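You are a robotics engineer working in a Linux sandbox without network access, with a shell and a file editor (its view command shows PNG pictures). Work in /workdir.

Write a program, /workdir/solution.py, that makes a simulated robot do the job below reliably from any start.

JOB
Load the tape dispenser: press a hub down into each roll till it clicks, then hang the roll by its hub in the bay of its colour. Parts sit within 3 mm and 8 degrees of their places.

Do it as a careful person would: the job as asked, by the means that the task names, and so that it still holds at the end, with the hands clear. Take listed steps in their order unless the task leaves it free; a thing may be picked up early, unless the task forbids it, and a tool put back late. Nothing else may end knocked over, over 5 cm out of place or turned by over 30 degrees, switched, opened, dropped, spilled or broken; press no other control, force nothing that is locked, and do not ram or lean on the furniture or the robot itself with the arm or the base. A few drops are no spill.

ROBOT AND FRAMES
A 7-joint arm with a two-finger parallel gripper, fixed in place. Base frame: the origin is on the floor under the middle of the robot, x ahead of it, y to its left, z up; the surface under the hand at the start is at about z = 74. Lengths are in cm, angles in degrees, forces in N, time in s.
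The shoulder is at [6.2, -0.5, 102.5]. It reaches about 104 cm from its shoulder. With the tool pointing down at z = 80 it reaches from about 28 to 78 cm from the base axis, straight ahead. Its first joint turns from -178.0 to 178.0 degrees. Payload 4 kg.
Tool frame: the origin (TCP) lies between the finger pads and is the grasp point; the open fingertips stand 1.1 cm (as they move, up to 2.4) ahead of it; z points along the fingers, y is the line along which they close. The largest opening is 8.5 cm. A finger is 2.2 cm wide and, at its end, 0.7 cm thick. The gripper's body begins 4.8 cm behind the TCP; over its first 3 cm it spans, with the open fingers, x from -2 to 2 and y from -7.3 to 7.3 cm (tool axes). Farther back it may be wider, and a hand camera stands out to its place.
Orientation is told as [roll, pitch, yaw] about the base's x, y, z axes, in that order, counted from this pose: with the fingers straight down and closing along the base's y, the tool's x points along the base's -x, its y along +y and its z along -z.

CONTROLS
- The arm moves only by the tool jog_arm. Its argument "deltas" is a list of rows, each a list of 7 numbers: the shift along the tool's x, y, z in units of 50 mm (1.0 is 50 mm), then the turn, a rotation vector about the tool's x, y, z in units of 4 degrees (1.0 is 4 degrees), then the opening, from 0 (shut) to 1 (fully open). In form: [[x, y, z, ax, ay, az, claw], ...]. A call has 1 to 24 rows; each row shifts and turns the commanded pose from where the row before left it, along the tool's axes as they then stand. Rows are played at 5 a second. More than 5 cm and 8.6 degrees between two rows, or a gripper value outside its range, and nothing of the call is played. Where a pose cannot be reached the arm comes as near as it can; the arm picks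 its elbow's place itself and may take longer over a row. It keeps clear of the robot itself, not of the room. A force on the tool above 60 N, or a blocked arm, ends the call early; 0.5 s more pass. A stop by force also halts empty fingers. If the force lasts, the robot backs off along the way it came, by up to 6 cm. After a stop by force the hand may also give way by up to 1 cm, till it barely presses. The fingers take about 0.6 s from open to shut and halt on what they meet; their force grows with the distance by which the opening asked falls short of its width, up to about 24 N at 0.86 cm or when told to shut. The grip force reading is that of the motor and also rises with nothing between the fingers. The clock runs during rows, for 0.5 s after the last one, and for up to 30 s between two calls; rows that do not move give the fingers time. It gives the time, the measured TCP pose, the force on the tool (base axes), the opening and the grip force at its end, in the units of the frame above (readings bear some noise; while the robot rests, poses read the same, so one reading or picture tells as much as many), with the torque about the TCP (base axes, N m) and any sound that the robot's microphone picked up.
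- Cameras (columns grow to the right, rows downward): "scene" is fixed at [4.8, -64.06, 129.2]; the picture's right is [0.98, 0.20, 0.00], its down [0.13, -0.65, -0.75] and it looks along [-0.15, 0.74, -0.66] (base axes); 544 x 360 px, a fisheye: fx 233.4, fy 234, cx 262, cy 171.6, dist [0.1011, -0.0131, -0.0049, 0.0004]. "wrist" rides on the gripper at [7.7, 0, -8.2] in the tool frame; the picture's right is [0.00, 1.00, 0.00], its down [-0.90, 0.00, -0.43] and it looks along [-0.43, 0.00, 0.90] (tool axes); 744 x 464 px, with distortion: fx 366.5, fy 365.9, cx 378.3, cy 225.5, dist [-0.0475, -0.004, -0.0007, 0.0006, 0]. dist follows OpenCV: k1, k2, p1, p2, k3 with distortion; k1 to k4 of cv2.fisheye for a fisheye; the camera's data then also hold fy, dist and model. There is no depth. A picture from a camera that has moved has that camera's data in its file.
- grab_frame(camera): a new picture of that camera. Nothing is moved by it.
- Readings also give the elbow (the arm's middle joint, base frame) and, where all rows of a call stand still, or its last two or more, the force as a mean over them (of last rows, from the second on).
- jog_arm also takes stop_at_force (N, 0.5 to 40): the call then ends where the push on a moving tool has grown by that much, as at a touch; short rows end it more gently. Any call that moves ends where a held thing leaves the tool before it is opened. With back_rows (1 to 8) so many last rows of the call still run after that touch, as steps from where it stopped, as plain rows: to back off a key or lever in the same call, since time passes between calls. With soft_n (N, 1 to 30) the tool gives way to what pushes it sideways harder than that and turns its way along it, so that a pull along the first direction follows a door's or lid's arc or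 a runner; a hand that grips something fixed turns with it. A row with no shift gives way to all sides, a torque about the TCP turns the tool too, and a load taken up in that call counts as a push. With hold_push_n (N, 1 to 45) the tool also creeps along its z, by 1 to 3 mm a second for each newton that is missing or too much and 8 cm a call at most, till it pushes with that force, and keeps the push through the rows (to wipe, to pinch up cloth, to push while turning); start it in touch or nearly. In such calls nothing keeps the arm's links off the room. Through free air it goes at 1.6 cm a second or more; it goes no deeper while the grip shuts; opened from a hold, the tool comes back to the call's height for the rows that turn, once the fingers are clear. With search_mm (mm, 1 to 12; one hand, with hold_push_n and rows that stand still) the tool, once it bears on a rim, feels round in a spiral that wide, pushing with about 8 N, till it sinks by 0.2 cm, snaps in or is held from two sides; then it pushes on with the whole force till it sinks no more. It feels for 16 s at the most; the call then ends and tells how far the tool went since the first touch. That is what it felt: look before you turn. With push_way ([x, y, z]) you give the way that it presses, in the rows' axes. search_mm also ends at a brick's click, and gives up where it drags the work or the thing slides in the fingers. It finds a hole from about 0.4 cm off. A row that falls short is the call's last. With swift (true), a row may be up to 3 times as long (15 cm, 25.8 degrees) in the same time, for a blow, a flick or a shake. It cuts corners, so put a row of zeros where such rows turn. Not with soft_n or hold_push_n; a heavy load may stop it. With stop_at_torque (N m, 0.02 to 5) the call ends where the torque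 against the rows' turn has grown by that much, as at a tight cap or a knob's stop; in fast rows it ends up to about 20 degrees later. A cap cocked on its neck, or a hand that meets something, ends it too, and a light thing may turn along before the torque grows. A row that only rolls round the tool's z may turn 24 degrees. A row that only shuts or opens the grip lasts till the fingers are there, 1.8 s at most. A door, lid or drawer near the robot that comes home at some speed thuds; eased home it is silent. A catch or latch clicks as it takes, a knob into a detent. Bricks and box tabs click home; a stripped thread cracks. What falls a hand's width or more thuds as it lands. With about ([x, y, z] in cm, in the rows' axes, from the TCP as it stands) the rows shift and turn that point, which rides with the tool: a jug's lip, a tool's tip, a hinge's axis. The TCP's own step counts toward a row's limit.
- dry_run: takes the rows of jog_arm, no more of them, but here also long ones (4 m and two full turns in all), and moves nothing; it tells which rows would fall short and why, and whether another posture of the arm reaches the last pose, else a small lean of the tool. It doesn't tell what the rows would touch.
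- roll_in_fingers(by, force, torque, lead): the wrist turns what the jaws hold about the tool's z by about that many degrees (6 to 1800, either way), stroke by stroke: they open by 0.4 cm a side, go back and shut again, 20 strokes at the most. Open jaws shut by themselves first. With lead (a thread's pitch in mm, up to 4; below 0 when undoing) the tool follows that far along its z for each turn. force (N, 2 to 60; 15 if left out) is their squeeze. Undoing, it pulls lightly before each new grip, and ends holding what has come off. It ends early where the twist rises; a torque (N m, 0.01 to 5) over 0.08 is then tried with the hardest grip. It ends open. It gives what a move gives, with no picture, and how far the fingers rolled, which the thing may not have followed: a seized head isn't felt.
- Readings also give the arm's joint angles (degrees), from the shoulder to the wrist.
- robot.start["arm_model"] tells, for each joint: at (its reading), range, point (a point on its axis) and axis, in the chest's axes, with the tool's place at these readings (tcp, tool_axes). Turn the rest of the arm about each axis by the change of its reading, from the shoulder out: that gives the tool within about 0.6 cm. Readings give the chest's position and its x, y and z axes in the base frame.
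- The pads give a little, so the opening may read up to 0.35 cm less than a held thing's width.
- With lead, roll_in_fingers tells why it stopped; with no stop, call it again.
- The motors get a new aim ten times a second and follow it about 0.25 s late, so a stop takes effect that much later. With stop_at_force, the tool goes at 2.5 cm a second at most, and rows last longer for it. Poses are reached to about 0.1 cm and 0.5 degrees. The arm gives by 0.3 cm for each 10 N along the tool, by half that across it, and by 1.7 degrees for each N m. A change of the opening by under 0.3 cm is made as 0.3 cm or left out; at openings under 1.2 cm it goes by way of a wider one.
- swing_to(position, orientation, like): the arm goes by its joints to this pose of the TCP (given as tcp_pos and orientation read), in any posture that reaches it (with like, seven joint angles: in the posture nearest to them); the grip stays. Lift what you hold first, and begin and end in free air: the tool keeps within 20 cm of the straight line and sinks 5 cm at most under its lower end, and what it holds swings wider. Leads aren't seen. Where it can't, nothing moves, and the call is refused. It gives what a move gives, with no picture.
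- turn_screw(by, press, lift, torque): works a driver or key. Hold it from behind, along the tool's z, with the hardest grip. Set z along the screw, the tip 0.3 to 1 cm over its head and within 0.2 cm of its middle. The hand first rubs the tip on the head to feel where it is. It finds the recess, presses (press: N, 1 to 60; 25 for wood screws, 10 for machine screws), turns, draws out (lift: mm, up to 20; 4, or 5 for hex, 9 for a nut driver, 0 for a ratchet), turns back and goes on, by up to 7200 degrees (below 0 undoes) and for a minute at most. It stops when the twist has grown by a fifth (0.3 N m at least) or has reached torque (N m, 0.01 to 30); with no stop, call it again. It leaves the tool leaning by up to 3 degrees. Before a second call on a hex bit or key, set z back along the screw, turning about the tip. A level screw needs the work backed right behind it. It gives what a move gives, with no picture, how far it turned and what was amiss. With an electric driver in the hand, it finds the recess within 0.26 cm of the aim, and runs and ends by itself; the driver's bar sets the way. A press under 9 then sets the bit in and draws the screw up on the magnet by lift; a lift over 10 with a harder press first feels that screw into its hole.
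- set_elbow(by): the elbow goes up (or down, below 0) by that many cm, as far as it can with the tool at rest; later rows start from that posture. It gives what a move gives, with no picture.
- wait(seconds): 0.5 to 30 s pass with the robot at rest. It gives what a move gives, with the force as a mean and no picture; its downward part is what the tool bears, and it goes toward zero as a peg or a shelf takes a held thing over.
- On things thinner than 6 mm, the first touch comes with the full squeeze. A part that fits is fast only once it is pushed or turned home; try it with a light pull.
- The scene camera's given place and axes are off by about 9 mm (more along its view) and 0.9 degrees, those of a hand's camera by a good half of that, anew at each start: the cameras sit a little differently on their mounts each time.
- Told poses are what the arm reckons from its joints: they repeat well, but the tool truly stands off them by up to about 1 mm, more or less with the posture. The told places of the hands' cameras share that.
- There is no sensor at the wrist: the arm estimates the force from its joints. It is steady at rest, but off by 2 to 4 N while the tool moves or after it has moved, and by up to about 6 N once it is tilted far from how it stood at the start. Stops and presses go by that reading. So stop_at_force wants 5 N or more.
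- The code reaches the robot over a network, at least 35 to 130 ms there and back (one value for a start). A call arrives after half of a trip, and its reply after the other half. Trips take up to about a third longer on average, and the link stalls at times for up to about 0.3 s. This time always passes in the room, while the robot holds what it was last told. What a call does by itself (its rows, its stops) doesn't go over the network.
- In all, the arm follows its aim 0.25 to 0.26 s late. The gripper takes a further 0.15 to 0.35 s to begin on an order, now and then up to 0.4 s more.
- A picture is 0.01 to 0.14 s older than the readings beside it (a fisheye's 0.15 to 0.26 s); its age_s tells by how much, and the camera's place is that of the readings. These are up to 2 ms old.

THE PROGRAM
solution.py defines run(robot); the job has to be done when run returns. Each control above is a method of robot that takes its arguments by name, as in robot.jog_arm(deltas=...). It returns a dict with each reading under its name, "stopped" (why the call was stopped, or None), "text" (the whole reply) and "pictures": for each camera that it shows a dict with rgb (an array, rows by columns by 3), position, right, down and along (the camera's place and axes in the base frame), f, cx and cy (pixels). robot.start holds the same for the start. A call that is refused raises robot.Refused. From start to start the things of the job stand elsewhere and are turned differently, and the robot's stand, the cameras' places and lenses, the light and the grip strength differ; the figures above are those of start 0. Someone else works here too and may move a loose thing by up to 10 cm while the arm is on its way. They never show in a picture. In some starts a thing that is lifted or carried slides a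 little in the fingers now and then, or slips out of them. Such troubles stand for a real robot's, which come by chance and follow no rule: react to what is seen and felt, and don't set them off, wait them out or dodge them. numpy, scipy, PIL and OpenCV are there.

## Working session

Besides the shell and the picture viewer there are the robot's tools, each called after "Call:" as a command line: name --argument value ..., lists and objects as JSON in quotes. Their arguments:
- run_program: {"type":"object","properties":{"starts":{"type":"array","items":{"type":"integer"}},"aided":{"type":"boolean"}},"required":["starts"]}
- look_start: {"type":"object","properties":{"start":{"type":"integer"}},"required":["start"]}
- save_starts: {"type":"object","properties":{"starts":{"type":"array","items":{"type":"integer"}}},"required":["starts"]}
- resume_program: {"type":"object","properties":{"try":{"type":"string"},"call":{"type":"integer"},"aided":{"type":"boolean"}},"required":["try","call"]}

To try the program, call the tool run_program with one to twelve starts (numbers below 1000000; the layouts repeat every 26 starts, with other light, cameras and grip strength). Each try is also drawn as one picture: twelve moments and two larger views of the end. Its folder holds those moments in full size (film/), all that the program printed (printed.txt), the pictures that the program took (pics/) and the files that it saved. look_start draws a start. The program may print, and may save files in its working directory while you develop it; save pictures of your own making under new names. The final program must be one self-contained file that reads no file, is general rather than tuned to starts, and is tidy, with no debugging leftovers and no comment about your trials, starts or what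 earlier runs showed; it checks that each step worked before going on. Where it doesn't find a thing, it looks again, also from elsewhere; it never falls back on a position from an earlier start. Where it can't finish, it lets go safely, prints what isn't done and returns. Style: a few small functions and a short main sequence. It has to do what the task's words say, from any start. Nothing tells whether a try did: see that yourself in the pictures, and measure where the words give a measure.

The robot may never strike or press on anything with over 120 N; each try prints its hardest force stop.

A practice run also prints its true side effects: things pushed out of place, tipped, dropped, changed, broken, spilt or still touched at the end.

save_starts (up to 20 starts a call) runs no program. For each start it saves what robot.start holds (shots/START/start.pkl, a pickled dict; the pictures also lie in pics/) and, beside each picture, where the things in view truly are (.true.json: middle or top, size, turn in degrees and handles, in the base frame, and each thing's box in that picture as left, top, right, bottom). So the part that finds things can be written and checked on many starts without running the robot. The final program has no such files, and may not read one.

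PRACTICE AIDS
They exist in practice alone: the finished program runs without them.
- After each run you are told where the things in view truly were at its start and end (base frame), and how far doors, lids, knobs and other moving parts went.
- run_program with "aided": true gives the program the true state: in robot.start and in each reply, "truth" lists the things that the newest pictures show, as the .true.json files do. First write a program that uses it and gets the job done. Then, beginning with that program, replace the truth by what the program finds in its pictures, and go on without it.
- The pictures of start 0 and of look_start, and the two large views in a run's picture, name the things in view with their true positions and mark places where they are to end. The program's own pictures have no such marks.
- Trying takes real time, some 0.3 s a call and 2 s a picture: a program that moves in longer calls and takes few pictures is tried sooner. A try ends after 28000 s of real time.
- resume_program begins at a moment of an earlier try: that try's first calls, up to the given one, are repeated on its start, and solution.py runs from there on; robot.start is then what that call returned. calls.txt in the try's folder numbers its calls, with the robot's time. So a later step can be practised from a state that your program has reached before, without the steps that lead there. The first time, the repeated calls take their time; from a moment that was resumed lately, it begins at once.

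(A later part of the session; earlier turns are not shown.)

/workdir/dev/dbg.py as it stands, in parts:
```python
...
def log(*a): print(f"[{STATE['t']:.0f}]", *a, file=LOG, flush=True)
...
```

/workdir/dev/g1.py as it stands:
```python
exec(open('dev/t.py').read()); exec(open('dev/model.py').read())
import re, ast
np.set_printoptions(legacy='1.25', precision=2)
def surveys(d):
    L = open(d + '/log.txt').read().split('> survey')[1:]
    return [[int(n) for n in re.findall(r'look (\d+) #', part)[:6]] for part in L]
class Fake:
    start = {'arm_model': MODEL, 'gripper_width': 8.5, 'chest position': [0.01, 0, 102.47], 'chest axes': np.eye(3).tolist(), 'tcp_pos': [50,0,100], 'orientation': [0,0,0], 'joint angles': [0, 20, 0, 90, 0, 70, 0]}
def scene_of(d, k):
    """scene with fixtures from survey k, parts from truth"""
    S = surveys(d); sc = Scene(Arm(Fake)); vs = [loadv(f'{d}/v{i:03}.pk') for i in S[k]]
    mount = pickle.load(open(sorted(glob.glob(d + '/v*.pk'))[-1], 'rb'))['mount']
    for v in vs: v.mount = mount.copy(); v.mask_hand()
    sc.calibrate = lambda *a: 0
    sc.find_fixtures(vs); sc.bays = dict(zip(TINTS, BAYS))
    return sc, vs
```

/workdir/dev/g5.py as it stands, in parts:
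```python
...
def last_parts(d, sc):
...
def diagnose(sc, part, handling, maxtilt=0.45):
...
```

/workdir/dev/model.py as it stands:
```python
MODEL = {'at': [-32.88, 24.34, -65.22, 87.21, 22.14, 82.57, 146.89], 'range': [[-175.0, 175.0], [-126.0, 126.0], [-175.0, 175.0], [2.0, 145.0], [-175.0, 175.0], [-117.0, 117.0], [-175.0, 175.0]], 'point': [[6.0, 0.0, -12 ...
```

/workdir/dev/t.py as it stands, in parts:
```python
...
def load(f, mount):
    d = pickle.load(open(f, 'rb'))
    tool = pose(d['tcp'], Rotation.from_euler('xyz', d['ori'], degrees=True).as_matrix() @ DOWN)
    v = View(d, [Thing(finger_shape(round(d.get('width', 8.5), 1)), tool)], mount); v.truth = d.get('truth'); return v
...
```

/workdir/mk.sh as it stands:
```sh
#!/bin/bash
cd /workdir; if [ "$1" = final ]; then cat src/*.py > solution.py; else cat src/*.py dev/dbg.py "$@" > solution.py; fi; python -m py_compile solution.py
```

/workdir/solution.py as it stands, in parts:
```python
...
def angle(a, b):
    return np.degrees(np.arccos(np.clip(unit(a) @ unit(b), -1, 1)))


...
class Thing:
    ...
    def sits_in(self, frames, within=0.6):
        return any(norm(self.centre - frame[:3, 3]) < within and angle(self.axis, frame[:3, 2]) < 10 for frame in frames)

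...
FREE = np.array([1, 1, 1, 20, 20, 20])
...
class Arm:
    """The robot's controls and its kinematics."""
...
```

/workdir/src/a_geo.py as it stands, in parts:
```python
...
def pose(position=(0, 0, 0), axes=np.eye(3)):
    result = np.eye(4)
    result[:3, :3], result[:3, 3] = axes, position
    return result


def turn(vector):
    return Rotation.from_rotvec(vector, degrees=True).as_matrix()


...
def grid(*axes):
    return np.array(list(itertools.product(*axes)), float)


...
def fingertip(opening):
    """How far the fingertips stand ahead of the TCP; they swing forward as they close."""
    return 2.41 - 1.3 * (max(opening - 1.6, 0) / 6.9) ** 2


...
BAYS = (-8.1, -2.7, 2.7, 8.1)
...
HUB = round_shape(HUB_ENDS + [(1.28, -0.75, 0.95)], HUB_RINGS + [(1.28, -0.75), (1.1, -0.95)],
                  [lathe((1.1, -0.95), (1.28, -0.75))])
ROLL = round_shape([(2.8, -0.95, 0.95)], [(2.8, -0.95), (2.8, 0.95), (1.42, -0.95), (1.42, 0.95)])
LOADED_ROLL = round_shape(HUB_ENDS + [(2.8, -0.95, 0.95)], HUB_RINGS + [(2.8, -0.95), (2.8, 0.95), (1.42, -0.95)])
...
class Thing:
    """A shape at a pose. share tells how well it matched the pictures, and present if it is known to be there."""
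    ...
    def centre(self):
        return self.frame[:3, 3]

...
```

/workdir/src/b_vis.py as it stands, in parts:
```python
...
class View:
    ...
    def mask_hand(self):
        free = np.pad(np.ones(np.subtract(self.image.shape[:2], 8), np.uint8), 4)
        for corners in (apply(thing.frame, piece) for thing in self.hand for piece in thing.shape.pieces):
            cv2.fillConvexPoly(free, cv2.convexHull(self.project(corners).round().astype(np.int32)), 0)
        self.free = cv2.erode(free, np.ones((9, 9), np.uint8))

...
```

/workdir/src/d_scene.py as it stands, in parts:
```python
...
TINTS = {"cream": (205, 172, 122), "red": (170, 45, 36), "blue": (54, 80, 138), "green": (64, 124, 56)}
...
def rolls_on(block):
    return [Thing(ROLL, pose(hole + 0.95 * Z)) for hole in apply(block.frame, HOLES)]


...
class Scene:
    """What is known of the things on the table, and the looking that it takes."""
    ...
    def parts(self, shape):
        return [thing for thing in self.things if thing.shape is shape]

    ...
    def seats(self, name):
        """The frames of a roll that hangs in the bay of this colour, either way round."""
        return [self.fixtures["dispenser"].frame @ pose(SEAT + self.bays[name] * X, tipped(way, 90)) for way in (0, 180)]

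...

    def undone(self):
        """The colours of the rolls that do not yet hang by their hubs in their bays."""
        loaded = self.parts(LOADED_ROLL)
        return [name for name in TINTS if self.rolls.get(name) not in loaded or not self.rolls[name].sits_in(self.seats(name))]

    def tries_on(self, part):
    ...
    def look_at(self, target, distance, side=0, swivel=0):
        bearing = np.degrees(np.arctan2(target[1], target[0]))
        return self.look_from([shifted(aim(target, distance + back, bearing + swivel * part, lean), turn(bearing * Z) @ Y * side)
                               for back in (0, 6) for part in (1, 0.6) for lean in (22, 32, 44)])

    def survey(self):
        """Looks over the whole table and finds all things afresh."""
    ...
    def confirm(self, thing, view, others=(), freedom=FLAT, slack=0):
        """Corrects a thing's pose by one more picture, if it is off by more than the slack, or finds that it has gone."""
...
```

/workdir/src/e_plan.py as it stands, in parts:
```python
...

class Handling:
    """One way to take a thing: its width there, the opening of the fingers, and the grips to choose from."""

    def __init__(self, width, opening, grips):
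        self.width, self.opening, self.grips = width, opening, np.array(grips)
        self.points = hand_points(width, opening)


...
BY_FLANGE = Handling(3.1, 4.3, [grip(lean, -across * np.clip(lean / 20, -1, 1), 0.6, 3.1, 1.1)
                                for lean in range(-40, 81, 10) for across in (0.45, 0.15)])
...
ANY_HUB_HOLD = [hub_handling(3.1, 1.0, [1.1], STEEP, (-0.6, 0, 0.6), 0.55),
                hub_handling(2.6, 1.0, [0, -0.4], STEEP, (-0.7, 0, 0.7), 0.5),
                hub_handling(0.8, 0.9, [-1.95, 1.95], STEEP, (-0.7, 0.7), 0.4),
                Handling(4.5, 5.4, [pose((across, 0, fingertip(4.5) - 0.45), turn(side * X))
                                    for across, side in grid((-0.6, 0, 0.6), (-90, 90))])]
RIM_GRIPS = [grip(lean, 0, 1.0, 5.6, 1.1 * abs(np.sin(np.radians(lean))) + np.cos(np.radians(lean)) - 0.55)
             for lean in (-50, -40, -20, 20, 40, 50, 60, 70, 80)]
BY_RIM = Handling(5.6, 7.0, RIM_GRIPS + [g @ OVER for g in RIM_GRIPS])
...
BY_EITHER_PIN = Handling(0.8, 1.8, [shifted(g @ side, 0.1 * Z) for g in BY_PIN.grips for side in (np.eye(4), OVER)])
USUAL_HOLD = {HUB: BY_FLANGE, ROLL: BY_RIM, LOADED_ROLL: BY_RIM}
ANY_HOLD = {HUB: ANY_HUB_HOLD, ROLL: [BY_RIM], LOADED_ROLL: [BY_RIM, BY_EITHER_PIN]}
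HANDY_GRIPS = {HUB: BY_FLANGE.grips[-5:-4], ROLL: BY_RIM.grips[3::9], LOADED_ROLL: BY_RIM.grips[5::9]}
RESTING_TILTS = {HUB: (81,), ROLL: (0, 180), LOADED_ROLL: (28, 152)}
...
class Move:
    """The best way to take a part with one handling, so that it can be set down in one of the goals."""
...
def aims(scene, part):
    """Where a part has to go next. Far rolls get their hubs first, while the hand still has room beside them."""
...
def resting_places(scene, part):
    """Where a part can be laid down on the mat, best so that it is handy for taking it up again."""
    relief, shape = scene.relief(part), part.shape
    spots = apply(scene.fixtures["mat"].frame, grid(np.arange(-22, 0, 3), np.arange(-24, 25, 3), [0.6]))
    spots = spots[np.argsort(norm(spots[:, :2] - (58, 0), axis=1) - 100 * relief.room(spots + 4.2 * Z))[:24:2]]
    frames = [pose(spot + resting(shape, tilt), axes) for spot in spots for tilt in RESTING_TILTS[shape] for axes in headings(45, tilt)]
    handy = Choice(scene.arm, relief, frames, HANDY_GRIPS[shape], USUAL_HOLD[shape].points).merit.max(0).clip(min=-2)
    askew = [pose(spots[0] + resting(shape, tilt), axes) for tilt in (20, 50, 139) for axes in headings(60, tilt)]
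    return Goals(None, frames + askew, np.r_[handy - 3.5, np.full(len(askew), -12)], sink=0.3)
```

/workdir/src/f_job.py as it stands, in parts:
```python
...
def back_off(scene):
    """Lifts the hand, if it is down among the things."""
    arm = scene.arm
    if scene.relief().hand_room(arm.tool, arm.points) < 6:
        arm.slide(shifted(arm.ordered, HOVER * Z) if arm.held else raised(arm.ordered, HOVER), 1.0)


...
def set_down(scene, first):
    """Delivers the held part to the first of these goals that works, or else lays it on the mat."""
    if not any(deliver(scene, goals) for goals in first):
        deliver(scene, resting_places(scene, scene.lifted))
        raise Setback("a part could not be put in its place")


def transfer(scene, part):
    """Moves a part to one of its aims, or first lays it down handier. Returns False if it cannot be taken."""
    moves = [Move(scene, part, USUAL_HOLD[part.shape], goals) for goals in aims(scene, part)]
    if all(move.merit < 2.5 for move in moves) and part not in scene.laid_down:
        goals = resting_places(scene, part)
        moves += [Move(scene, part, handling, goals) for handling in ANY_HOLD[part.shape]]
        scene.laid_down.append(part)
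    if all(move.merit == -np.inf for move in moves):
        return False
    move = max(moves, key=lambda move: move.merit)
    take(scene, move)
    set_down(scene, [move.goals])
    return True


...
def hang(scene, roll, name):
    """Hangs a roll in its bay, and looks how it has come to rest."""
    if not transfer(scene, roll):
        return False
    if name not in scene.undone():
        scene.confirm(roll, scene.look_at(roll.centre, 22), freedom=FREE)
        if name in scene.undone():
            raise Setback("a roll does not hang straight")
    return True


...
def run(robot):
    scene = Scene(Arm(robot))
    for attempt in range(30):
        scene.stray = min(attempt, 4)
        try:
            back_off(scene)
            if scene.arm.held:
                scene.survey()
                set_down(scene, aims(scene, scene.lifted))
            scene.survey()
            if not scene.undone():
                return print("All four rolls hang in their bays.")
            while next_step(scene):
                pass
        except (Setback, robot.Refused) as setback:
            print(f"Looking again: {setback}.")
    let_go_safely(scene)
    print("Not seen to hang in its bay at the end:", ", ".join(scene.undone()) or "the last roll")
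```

```bash
cd /workdir && cp -r src src_v4 && python - <<'EOF'
p='src/e_plan.py'; s=open(p).read()
s=s.replace('''USUAL_HOLD = {HUB: BY_FLANGE, ROLL: BY_RIM, LOADED_ROLL: BY_RIM}
ANY_HOLD = {HUB: ANY_HUB_HOLD, ROLL: [BY_RIM], LOADED_ROLL: [BY_RIM, BY_EITHER_PIN]}
''','''BY_FACES = Handling(1.9, 2.9, end_grips(fingertip(1.9) + 1.8))
USUAL_HOLDS = {HUB: [BY_FLANGE], ROLL: [BY_RIM], LOADED_ROLL: [BY_RIM, BY_FACES]}
ANY_HOLD = {HUB: ANY_HUB_HOLD, ROLL: [BY_RIM], LOADED_ROLL: [BY_RIM, BY_EITHER_PIN]}
''')
s=s.replace('''                Handling(4.5, 5.4, [pose((across, 0, fingertip(4.5) - 0.45), turn(side * X))
                                    for across, side in grid((-0.6, 0, 0.6), (-90, 90))])]
''','''                Handling(4.5, 5.4, end_grips(fingertip(4.5) - 0.45))]
''')
s=s.replace('''class Handling:
''','''def end_grips(ahead):
    """A thing's poses with its axis along the closing line, so far ahead of the TCP."""
    return [pose((across, 0, ahead), turn(side * X)) for across, side in grid((-0.6, 0, 0.6), (-90, 90))]


class Handling:
''')
s=s.replace("USUAL_HOLD[shape].points","USUAL_HOLDS[shape][0].points")
open(p,'w').write(s)
p='src/f_job.py'; s=open(p).read()
s=s.replace("moves = [Move(scene, part, USUAL_HOLD[part.shape], goals) for goals in aims(scene, part)]","moves = [Move(scene, part, handling, goals) for goals in aims(scene, part) for handling in USUAL_HOLDS[part.shape]]")
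open(p,'w').write(s)
EOF
cat dev/res.py; cut -c1-200 dev/model.py; grep -n -E "DROP|> survey" runs/025_start178/log.txt | head -8; grep -E "look" runs/025_start178/log.txt | tail -2; W=150 ./lg.sh runs/025_start178 | grep -A3 -E "^\[11[0-9][0-9]\] > survey" | head -5; python - <<'EOF'
import pickle,glob
print(pickle.load(open(sorted(glob.glob('/workdir/runs/025_start178/v*.pk'))[-1],'rb'))['mount'].round(5).tolist())
EOF
```

```text
_run2 = run
def run(robot):
    st = dict(robot.start); st['arm_model'] = MODEL
    class R:
        start = st; Refused = robot.Refused
        def __getattr__(self, n): return getattr(robot, n)
    _sort = Scene.sort_colours
    def sort_colours(self, views, chart):
        _sort(self, views, chart)
        T = [t for v in views for t in v.truth]
        for k, r in self.rolls.items():
            c = [t['centre'] for t in T if t['name'] == k + ' tape roll']
            if c and any(t['name'] == 'tape hub' and norm(np.subtract(t['centre'], c[0])) < 0.11 for t in T): r.shape = LOADED_ROLL
    Scene.sort_colours = sort_colours
    _run2(R())
MODEL = {'at': [-32.88, 24.34, -65.22, 87.21, 22.14, 82.57, 146.89], 'range': [[-175.0, 175.0], [-126.0, 126.0], [-175.0, 175.0], [2.0, 145.0], [-175.0, 175.0], [-117.0, 117.0], [-175.0, 175.0]], 'poi
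2:[0] > survey
333:[462] > survey
484:[669] DROP LOADED_ROLL [68.  9. 86.]
490:[672] > survey
530:[772] DROP LOADED_ROLL [64.  5. 87.]
536:[776] > survey
654:[954] > survey
676:[983] > survey
[2008] look 325 #905 [ 7. 39.  1. 87.  0. 32. -1.]
[2010] look 326 #907 [ 16.  40.   1.  86.   6.  33. -14.]
[1106] > survey
[1119] #468 jog 2 [68.06, 15.44, 87.82] F [2.2, 0.2, -2.0] w 8.52 
[1122] look 129 #470 [-25. 21. -2. 85. -9. 55. 27.]
[1126] look 130 #472 [ 9. 8. -2. 103. 7. 44. -15.]
--
[[0.99995, -0.0056, -0.00841, -0.475], [0.00563, 0.99998, 0.00375, -0.15007], [0.00839, -0.0038, 0.99996, 0.91999], [0.0, 0.0, 0.0, 1.0]]
```

```bash
cd /workdir && cat > dev/res2.py <<'EOF'

_run2 = run
def run(robot):
    st = dict(robot.start); st['arm_model'] = MODEL
    class R:
        start = st; Refused = robot.Refused
        def __getattr__(self, n): return getattr(robot, n)
    def calibrate(self, views, places):
        self.arm.mount[:] = MOUNT
        for v in views: v.mask_hand()
    def sort_colours(self, views, chart):
        self.rolls = {k: Thing(LOADED_ROLL, r.frame) for k, r in zip(TINTS, rolls_on(self.fixtures['roll block']))}
        self.bays = dict(zip(TINTS, BAYS))
    Scene.sort_colours, Scene.calibrate = sort_colours, calibrate
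    _run2(R())
EOF
echo "MOUNT = np.array([[0.99995, -0.0056, -0.00841, -0.475], [0.00563, 0.99998, 0.00375, -0.15007], [0.00839, -0.0038, 0.99996, 0.91999], [0.0, 0.0, 0.0, 1.0]])" > dev/mount.py
cat > dev/g7.py <<'EOF'
__name__ = 'x'
exec(open('dev/g5.py').read())
d = 'runs/025_start178'
sc, vs = scene_of(d, -1); parts = last_parts(d, sc); T = {t['name']: t for v in vs for t in v.truth}
part = min(parts, key=lambda t: norm(t.centre[:2] - (71.7, 7.8)))
for n in TINTS: sc.rolls[n] = part if n == 'red' else Thing(LOADED_ROLL, sc.seats(n)[0]); print(n, sc.rolls[n].centre, T[n + ' tape roll']['centre'])
diagnose(sc, part, BY_FACES)
for g in aims(sc, part): m = Move(sc, part, BY_FACES, g); print(m.merit, m.tool if m.merit > -99 else '')
EOF
python dev/g7.py && ./mk.sh dev/model.py dev/mount.py dev/res2.py && sed -n '466,469p' runs/025_start178/calls.txt | cut -c1-120
```

```text
cream [75.53  2.73 78.75] [75.5, 2.7, 78.8]
red [71.67  7.85 78.41] [71.6, 7.9, 78.4]
blue [64.99  5.08 78.75] [64.9, 5.1, 79.0]
green [59.72  6.26 78.75] [59.7, 6.3, 78.8]
  w1.9 tilt<0.45: cand 102 tips 47 room 46 reach 60 both 30 best room 3
5.785113155883191 [[ 0.95 -0.22  0.23 71.27]
 [-0.23 -0.97  0.02  7.64]
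 [ 0.22 -0.07 -0.97 82.64]
 [ 0.    0.    0.    1.  ]]
466 1105.7 s swing_to
467 1105.8 s grab_frame
468 1118.6 s jog_arm
469 1122.4 s swing_to
```

Call:
resume_program --try "025_start178" --call 467 --aided true

```text
start 178: the program ran to its end; ended at 1255 s after 53 calls; force stops 0; side effects: none; picture: runs/026_start178/film.png
truly, at the start (base frame, cm): tape dispenser middle [67.9, 6.3, 77.1], turned 167.0 degrees; cream tape roll middle [73.7, 28.9, 77.1], turned -91.0 degrees; red tape roll middle [64.5, 29.1, 77.1], turned -91.0 degrees; blue tape roll middle [73.5, 19.7, 77.1], turned -91.0 degrees; green tape roll middle [64.3, 19.9, 77.1], turned -91.0 degrees; tape hub middle [60.1, -11.4, 75.9], turned 170.0 degrees; tape hub middle [58.1, -27.1, 75.9], turned -106.0 degrees; tape hub middle [76.0, -17.4, 75.9], turned -120.0 degrees; tape hub middle [75.3, -24.8, 76.3], turned 26.0 degrees; roll block middle [69.0, 24.4, 75.4], turned -91.0 degrees; green craft board middle [76.5, 1.7, 74.3], turned -91.0 degrees
truly, at the end (base frame, cm): tape dispenser middle [68.0, 6.3, 77.1], turned 167.0 degrees; cream tape roll middle [75.5, 2.7, 78.8], turned 77.0 degrees; red tape roll middle [70.3, 3.9, 78.8], turned 77.0 degrees; blue tape roll middle [64.9, 5.1, 79.0], turned 78.0 degrees; green tape roll middle [59.7, 6.3, 78.8], turned -103.0 degrees; tape hub middle [75.5, 2.7, 78.8], turned 77.0 degrees; tape hub middle [64.9, 5.1, 79.0], turned 90.0 degrees; tape hub middle [70.3, 3.9, 78.8], turned 77.0 degrees; tape hub middle [59.7, 6.3, 78.8], turned -103.0 degrees; hub block middle [68.0, -20.1, 75.3], turned -91.0 degrees; green craft board middle [76.5, 1.7, 74.3], turned -91.0 degrees; dispenser leaflet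 middle [94.1, 1.3, 87.9], turned -91.0 degrees
All four rolls hang in their bays.
```

```bash
cd /workdir && cat > dev/h1.py <<'EOF'
import glob, re, ast, numpy as np
Z=[];A=[];F=[]
for d in sorted(glob.glob('runs/019_*')+glob.glob('runs/023_*')+glob.glob('runs/024_*')+glob.glob('runs/025_*')):
    L=open(d+'/log.txt').read()
    s=ast.literal_eval(re.findall(r"survey (\{'cream.*)",L)[-1])
    for k,(c,a,sh,p) in s.items():
        if p and abs(c[2]-78.8)<0.6: Z.append(c[2]);A.append(a)
        if p and abs(c[2]-78.8)<0.6 and (abs(a-89.5)>2.6 or abs(c[2]-78.75)>0.1): print(d,k,c,a,sh)
    for m in re.finditer(r'fit LOADED_ROLL view \d+ share ([\d.]+) \[([^]]*)\] \[([^]]*)\].*err\', array\(\[([^]]*)\]',L):
        c=np.array(m[2].split(),float);ax=np.array(m[3].split(),float);e=np.array(m[4].split(','),float)
        if abs(c[2]-e[2]-78.8)<0.03 and abs(ax[2])<0.3 and float(m[1])>0.6: F.append((c[2],np.degrees(np.arcsin(abs(ax[2]))),float(m[1])))
print(np.unique(Z,return_counts=True),np.unique(A,return_counts=True)); F=np.array(F); print(len(F),np.percentile(F,[0,1,50,99,100],axis=0))
EOF
python dev/h1.py; python - <<'EOF'
import pickle,glob,cv2,numpy as np
fs=sorted(glob.glob('/workdir/runs/026_start178/f*.jpg')); print(fs[-8:])
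EOF
```

```text
runs/019_start142 blue [61.9, 1.5, 78.9] 89 0.81
runs/019_start142 green [56.6, 1.2, 78.9] 89 0.78
runs/019_start144 cream [51.6, 6.4, 78.9] 90 0.75
runs/019_start144 red [57.0, 6.2, 78.9] 90 0.77
runs/019_start144 blue [62.5, 6.2, 78.9] 89 0.69
runs/019_start144 green [67.7, 6.0, 78.9] 90 0.78
runs/019_start146 cream [67.7, 8.1, 78.9] 91 0.81
runs/019_start146 red [68.0, 2.7, 78.9] 90 0.86
runs/019_start146 blue [68.2, -2.8, 78.9] 89 0.79
runs/019_start149 red [66.3, 19.0, 78.9] 89 0.89
runs/019_start149 blue [65.6, 13.7, 78.9] 90 0.85
runs/019_start149 green [64.9, 8.3, 78.9] 90 0.89
runs/019_start152 cream [75.5, 2.7, 78.9] 90 0.79
runs/019_start152 red [70.1, 4.0, 78.9] 90 0.83
runs/019_start152 blue [64.8, 5.1, 78.9] 90 0.79
runs/019_start152 green [59.6, 6.3, 78.9] 89 0.78
runs/023_start153 cream [66.2, 11.9, 78.9] 90 0.8
runs/023_start155 cream [57.2, 7.1, 78.9] 90 0.82
runs/023_start157 red [71.1, -0.8, 78.9] 90 0.85
runs/023_start157 blue [65.8, -1.6, 78.9] 88 0.78
runs/023_start157 green [60.5, -2.3, 78.9] 89 0.81
runs/024_start159 cream [65.1, 15.7, 78.9] 89 0.78
runs/024_start159 red [65.1, 10.2, 78.9] 90 0.84
runs/024_start159 blue [65.0, 4.8, 78.9] 90 0.8
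runs/024_start159 green [65.0, -0.6, 78.9] 89 0.77
runs/024_start160 cream [74.3, 11.1, 78.9] 90 0.79
runs/024_start160 red [74.3, 5.7, 78.9] 90 0.83
runs/024_start160 blue [74.1, 0.4, 78.9] 89 0.84
runs/024_start161 cream [59.6, 11.6, 78.9] 90 0.76
runs/024_start161 red [63.5, 15.4, 78.9] 90 0.78
runs/024_start161 blue [67.4, 19.0, 78.9] 90 0.77
runs/024_start161 green [71.4, 22.9, 78.9] 90 0.8
runs/024_start163 cream [69.1, 8.2, 78.9] 89 0.8
runs/024_start163 red [63.9, 7.4, 78.9] 89 0.82
runs/024_start163 blue [58.5, 6.5, 78.9] 89 0.81
runs/024_start163 green [53.2, 5.9, 78.9] 89 0.75
runs/024_start164 blue [65.4, 7.2, 78.9] 90 0.86
runs/024_start164 green [65.0, 1.8, 78.9] 90 0.84
runs/024_start165 cream [55.0, 2.0, 78.9] 90 0.78
runs/024_start165 red [59.5, 4.9, 78.9] 90 0.8
runs/024_start165 blue [64.1, 7.7, 78.9] 90 0.82
runs/024_start165 green [68.7, 10.7, 78.9] 90 0.82
runs/024_start166 blue [65.8, 14.5, 78.9] 89 0.77
runs/024_start166 green [71.0, 16.6, 78.9] 90 0.8
runs/024_start169 blue [67.6, -1.5, 78.9] 90 0.83
runs/024_start170 red [57.2, 6.4, 78.9] 90 0.85
runs/024_start170 blue [62.5, 6.3, 78.9] 90 0.79
runs/024_start170 green [68.0, 6.1, 78.9] 90 0.84
runs/025_start178 red [71.7, 7.9, 78.4] 85 0.84
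runs/025_start178 blue [65.0, 5.1, 79.0] 96 0.82
(array([78.4, 78.7, 78.8, 78.9, 79. ]), array([ 1,  7, 90, 48,  1])) (array([85, 88, 89, 90, 91, 96]), array([ 1,  3, 53, 83,  6,  1]))
192 [[78.33        0.          0.7       ]
 [78.4046      0.          0.7091    ]
 [78.81        0.          0.81      ]
 [79.24        2.86598398  0.9009    ]
 [79.3         3.43981277  0.91      ]]
['/workdir/runs/026_start178/f008_6.jpg', '/workdir/runs/026_start178/f008_7.jpg', '/workdir/runs/026_start178/f009_8.jpg', '/workdir/runs/026_start178/f010_10.jpg', '/workdir/runs/026_start178/f010_9.jpg', '/workdir/runs/026_start178/f011_11.jpg', '/workdir/runs/026_start178/f012_12.jpg']
```

View /workdir/runs/026_start178/film.png

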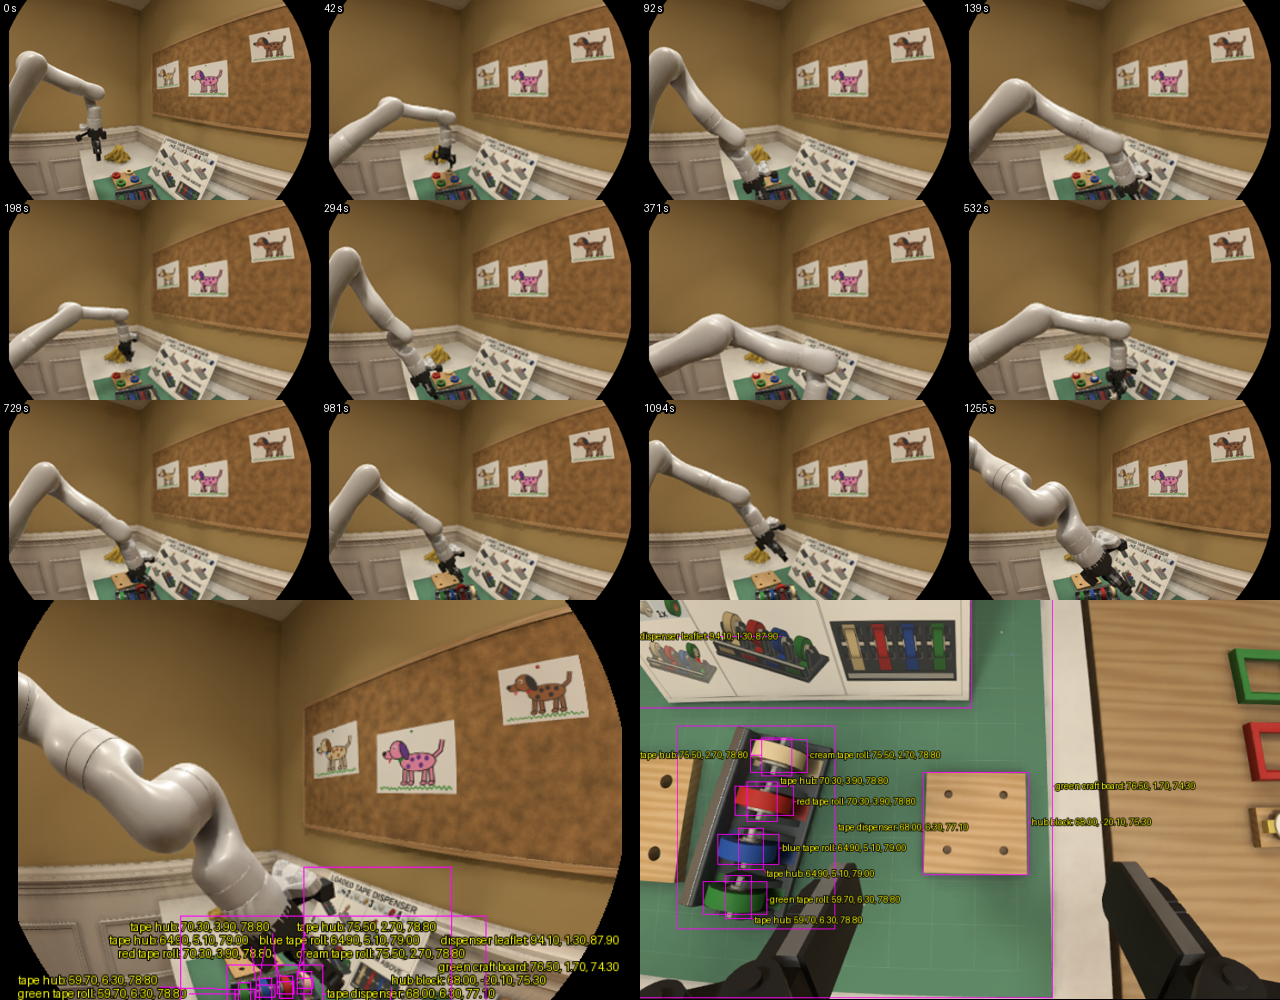

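```bash
cd /workdir && python - <<'EOF'
def sub(p, pairs):
    s = open(p).read()
    for a, b in pairs:
        assert s.count(a) == 1, (p, s.count(a), a)
        s = s.replace(a, b)
    open(p, 'w').write(s)
sub('src/d_scene.py', [('''    def undone(self):
        """The colours of the rolls that do not yet hang by their hubs in their bays."""
        loaded = self.parts(LOADED_ROLL)
        return [name for name in TINTS if self.rolls.get(name) not in loaded or not self.rolls[name].sits_in(self.seats(name))]
''', '''    def hangs(self, name):
        """Whether the roll of this colour hangs in its bay, level on both pins of its hub."""
        roll = self.rolls.get(name)
        return roll in self.parts(LOADED_ROLL) and roll.sits_in(self.seats(name)) and abs(angle(roll.axis, Z) - 90) < 4

    def undone(self):
        return [name for name in TINTS if not self.hangs(name)]
''')])
sub('src/f_job.py', [('''    if name not in scene.undone():
        scene.confirm(roll, scene.look_at(roll.centre, 22), freedom=FREE)
        if name in scene.undone():
''', '''    if scene.hangs(name):
        scene.confirm(roll, scene.look_at(roll.centre, 22), freedom=FREE)
        if not scene.hangs(name):
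'''), ('''def run(robot):
    scene = Scene(Arm(robot))
    for attempt in range(30):
        scene.stray = min(attempt, 4)
        try:
            back_off(scene)
            if scene.arm.held:
                scene.survey()
                set_down(scene, aims(scene, scene.lifted))
            scene.survey()
''', '''def take_stock(scene):
    """Gets the hand clear and empty, and looks how things stand."""
    back_off(scene)
    if scene.arm.held:
        scene.survey()
        set_down(scene, aims(scene, scene.lifted))
    scene.survey()


def run(robot):
    scene = Scene(Arm(robot))
    for attempt in range(30):
        scene.stray = min(attempt, 4)
        try:
            take_stock(scene)
'''), ('''    print("Not seen to hang in its bay at the end:", ", ".join(scene.undone()) or "the last roll")
''', '''    print("Not done:", ", ".join(f"hanging the {name} roll" for name in scene.undone()) or "the final check")
''')])
EOF
./mk.sh final; awk 'length > 120 {print FILENAME": "FNR": "$0}' src/*.py; python -m pyflakes solution.py 2>&1 | head -3
python - <<'EOF'
import ast, re
src = open('/workdir/solution.py').read(); t = ast.parse(src)
names = set()
for n in ast.walk(t):
    if isinstance(n, (ast.FunctionDef, ast.ClassDef)): names.add(n.name)
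    if isinstance(n, ast.Name) and isinstance(n.ctx, ast.Store): names.add(n.id)
    if isinstance(n, ast.Attribute) and isinstance(n.ctx, ast.Store): names.add(n.attr)
    if isinstance(n, ast.alias): names.add(n.asname or n.name)
    if isinstance(n, ast.arg): names.add(n.arg)
loads = {n.id for n in ast.walk(t) if isinstance(n, ast.Name) and isinstance(n.ctx, ast.Load)} | {n.attr for n in ast.walk(t) if isinstance(n, ast.Attribute) and isinstance(n.ctx, ast.Load)}
print('unused:', sorted(names - loads))
EOF
```

```text
src/a_geo.py: 235:                lathe((5.5, -24), (5.5, -35)), grid((-5.3, 0), (-2, 2), (-7.9, -14)), grid((3, 8.8), (-2.3, 2.3), (-8.6, -12))])
src/a_geo.py: 258:         return any(norm(self.centre - frame[:3, 3]) < within and angle(self.axis, frame[:3, 2]) < 10 for frame in frames)
src/b_vis.py: 51:         return np.dstack([(gx * gx - gy * gy).sum(2) * weight, 2 * (gx * gy).sum(2) * weight, self.free]).astype(np.float32)
src/b_vis.py: 59:         peaks = np.where((middle >= left) & (middle > right), middle - np.minimum(slope[:, :-10], slope[:, 10:]), 0).clip(0)
src/b_vis.py: 141:         scores[np.ix_(norm(centres - centres[i], axis=1) < 1, norm(np.array(rotations) - rotations[j], axis=(1, 2)) < 0.7)] = 0
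src/b_vis.py: 157:         guesses = [Thing(best.shape, pose(best.centre + c[:3], turn(c[3:]) @ best.frame[:3, :3])) for c in changes if c.any()]
src/b_vis.py: 163:     found = np.sort([np.where(view.shows(at)[:, None], sample(view.image, at), np.inf) for view, at in zip(views, pixels)], 0)
src/c_arm.py: 18:         return pose(self.reply["tcp_pos"], Rotation.from_euler("xyz", self.reply["orientation"], True).as_matrix() @ DOWN)
src/c_arm.py: 50:         """Postures near the given ones for the tool poses, and whether they reach them. turning weighs the tool's axes."""
src/c_arm.py: 58:             step = (slopes @ np.linalg.solve(slopes.swapaxes(1, 2) @ slopes + 2e-3 * np.eye(6), error[..., None]))[..., 0]
src/c_arm.py: 67:         return np.where(room < 4, -np.inf, room.clip(max=20) / 20 + 0.5 - abs(joints[..., 2]) / 200 - abs(joints[..., 4]) / 700)
src/c_arm.py: 72:         seeds = np.array([[np.degrees(np.arctan2(t[1, 3], t[0, 3])), 40, s, 70, 0, 50, 0] for s in swivels for t in tools])
src/c_arm.py: 93:         self.note(self.robot.jog_arm(deltas=[[*map(float, row), min(self.asked / 8.5, 1.0)] for row in rows], **options))
src/c_arm.py: 122:             reply = self.robot.swing_to(position=goal[:3, 3].tolist(), orientation=angles.tolist(), like=joints.tolist())
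src/c_arm.py: 168:         disks = [cv2.getStructuringElement(cv2.MORPH_ELLIPSE, (2 * round(m / self.CELL) + 1,) * 2) for m in self.MARGINS]
src/c_arm.py: 169:         self.heights, self.maps = heights, np.dstack([cv2.dilate(heights, disk) + m for disk, m in zip(disks, self.MARGINS)])
src/d_scene.py: 120:         return [self.fixtures["dispenser"].frame @ pose(SEAT + self.bays[name] * X, tipped(way, 90)) for way in (0, 180)]
src/d_scene.py: 160:         return self.look_from([shifted(aim(target, distance + back, bearing + swivel * part, lean), turn(bearing * Z) @ Y * side)
src/d_scene.py: 169:         views = [self.look_from([aim(np.array([x, y, TABLE]), 41, 0, lean + more) for more in (0, 8)]) for x, y, lean in places]
src/d_scene.py: 203:         self.find("leaflet", LEAFLET, views, chart.places[(abs(x - 8) < 5) & (abs(y) < 5)], [axes @ a for a in headings(2, span=30)])
src/d_scene.py: 205:         self.find("hub block", HUB_BLOCK, views, chart.places[covered & (chart.share(chart.wood, 9) > 0.6)], headings(3, span=90))
src/d_scene.py: 233:         strips = [apply(self.fixtures["dispenser"].frame, grid((x - 0.4, x, x + 0.4), np.arange(-2, 5.1, 0.5), [0.82])) for x in BAYS]
src/d_scene.py: 287:                 guesses = self.roll_guesses(roll.shape, views, chart, colour) if widely else [Thing(roll.shape, roll.frame)]
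src/d_scene.py: 296:         return [Thing(shape, frame) for frame in sockets] + search(shape, views, centres, all_ways(20), blur=2, count=25)
src/d_scene.py: 311:         """Corrects a thing's pose by one more picture, if it is off by more than the slack, or finds that it has gone."""
src/e_plan.py: 106:             merit = (picks.merit[best] + places.merit + goals.bonus).max(1) + RANDOM.normal(0, 0.1 * scene.stray, len(best))
src/e_plan.py: 108:             self.merit, self.grip, self.tool, self.joints = merit.max(), handling.grips[i], picks.tool[i, 0], picks.joints[i, 0]
src/e_plan.py: 114:         return [Goals(roll, [pose(roll.centre + 1.5 * Z)], norm(roll.centre[:2]) / 15 - 5, sink=1.3) for roll in scene.ready_for(part)]
src/e_plan.py: 116:         return [Goals(scene.fixtures["dispenser"], scene.seats(name), (1, 0)) for name in TINTS if scene.rolls[name] is part]
src/e_plan.py: 127:     frames = [pose(spot + resting(shape, tilt), axes) for spot in spots for tilt in RESTING_TILTS[shape] for axes in headings(45, tilt)]
src/e_plan.py: 128:     handy = Choice(scene.arm, relief, frames, HANDY_GRIPS[shape], USUAL_HOLDS[shape][0].points).merit.max(0).clip(min=-2)
src/f_job.py: 70:     """Lowers the held part into the goal, a little aside along its axis if it catches. Returns by how much it missed."""
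src/f_job.py: 190:     hangs = [(hang, scene.rolls[name], name) for name in scene.undone() if scene.rolls[name] in scene.parts(LOADED_ROLL)]
python3.13: No module named pyflakes
unused: ['_', '__init__', 'run']
```

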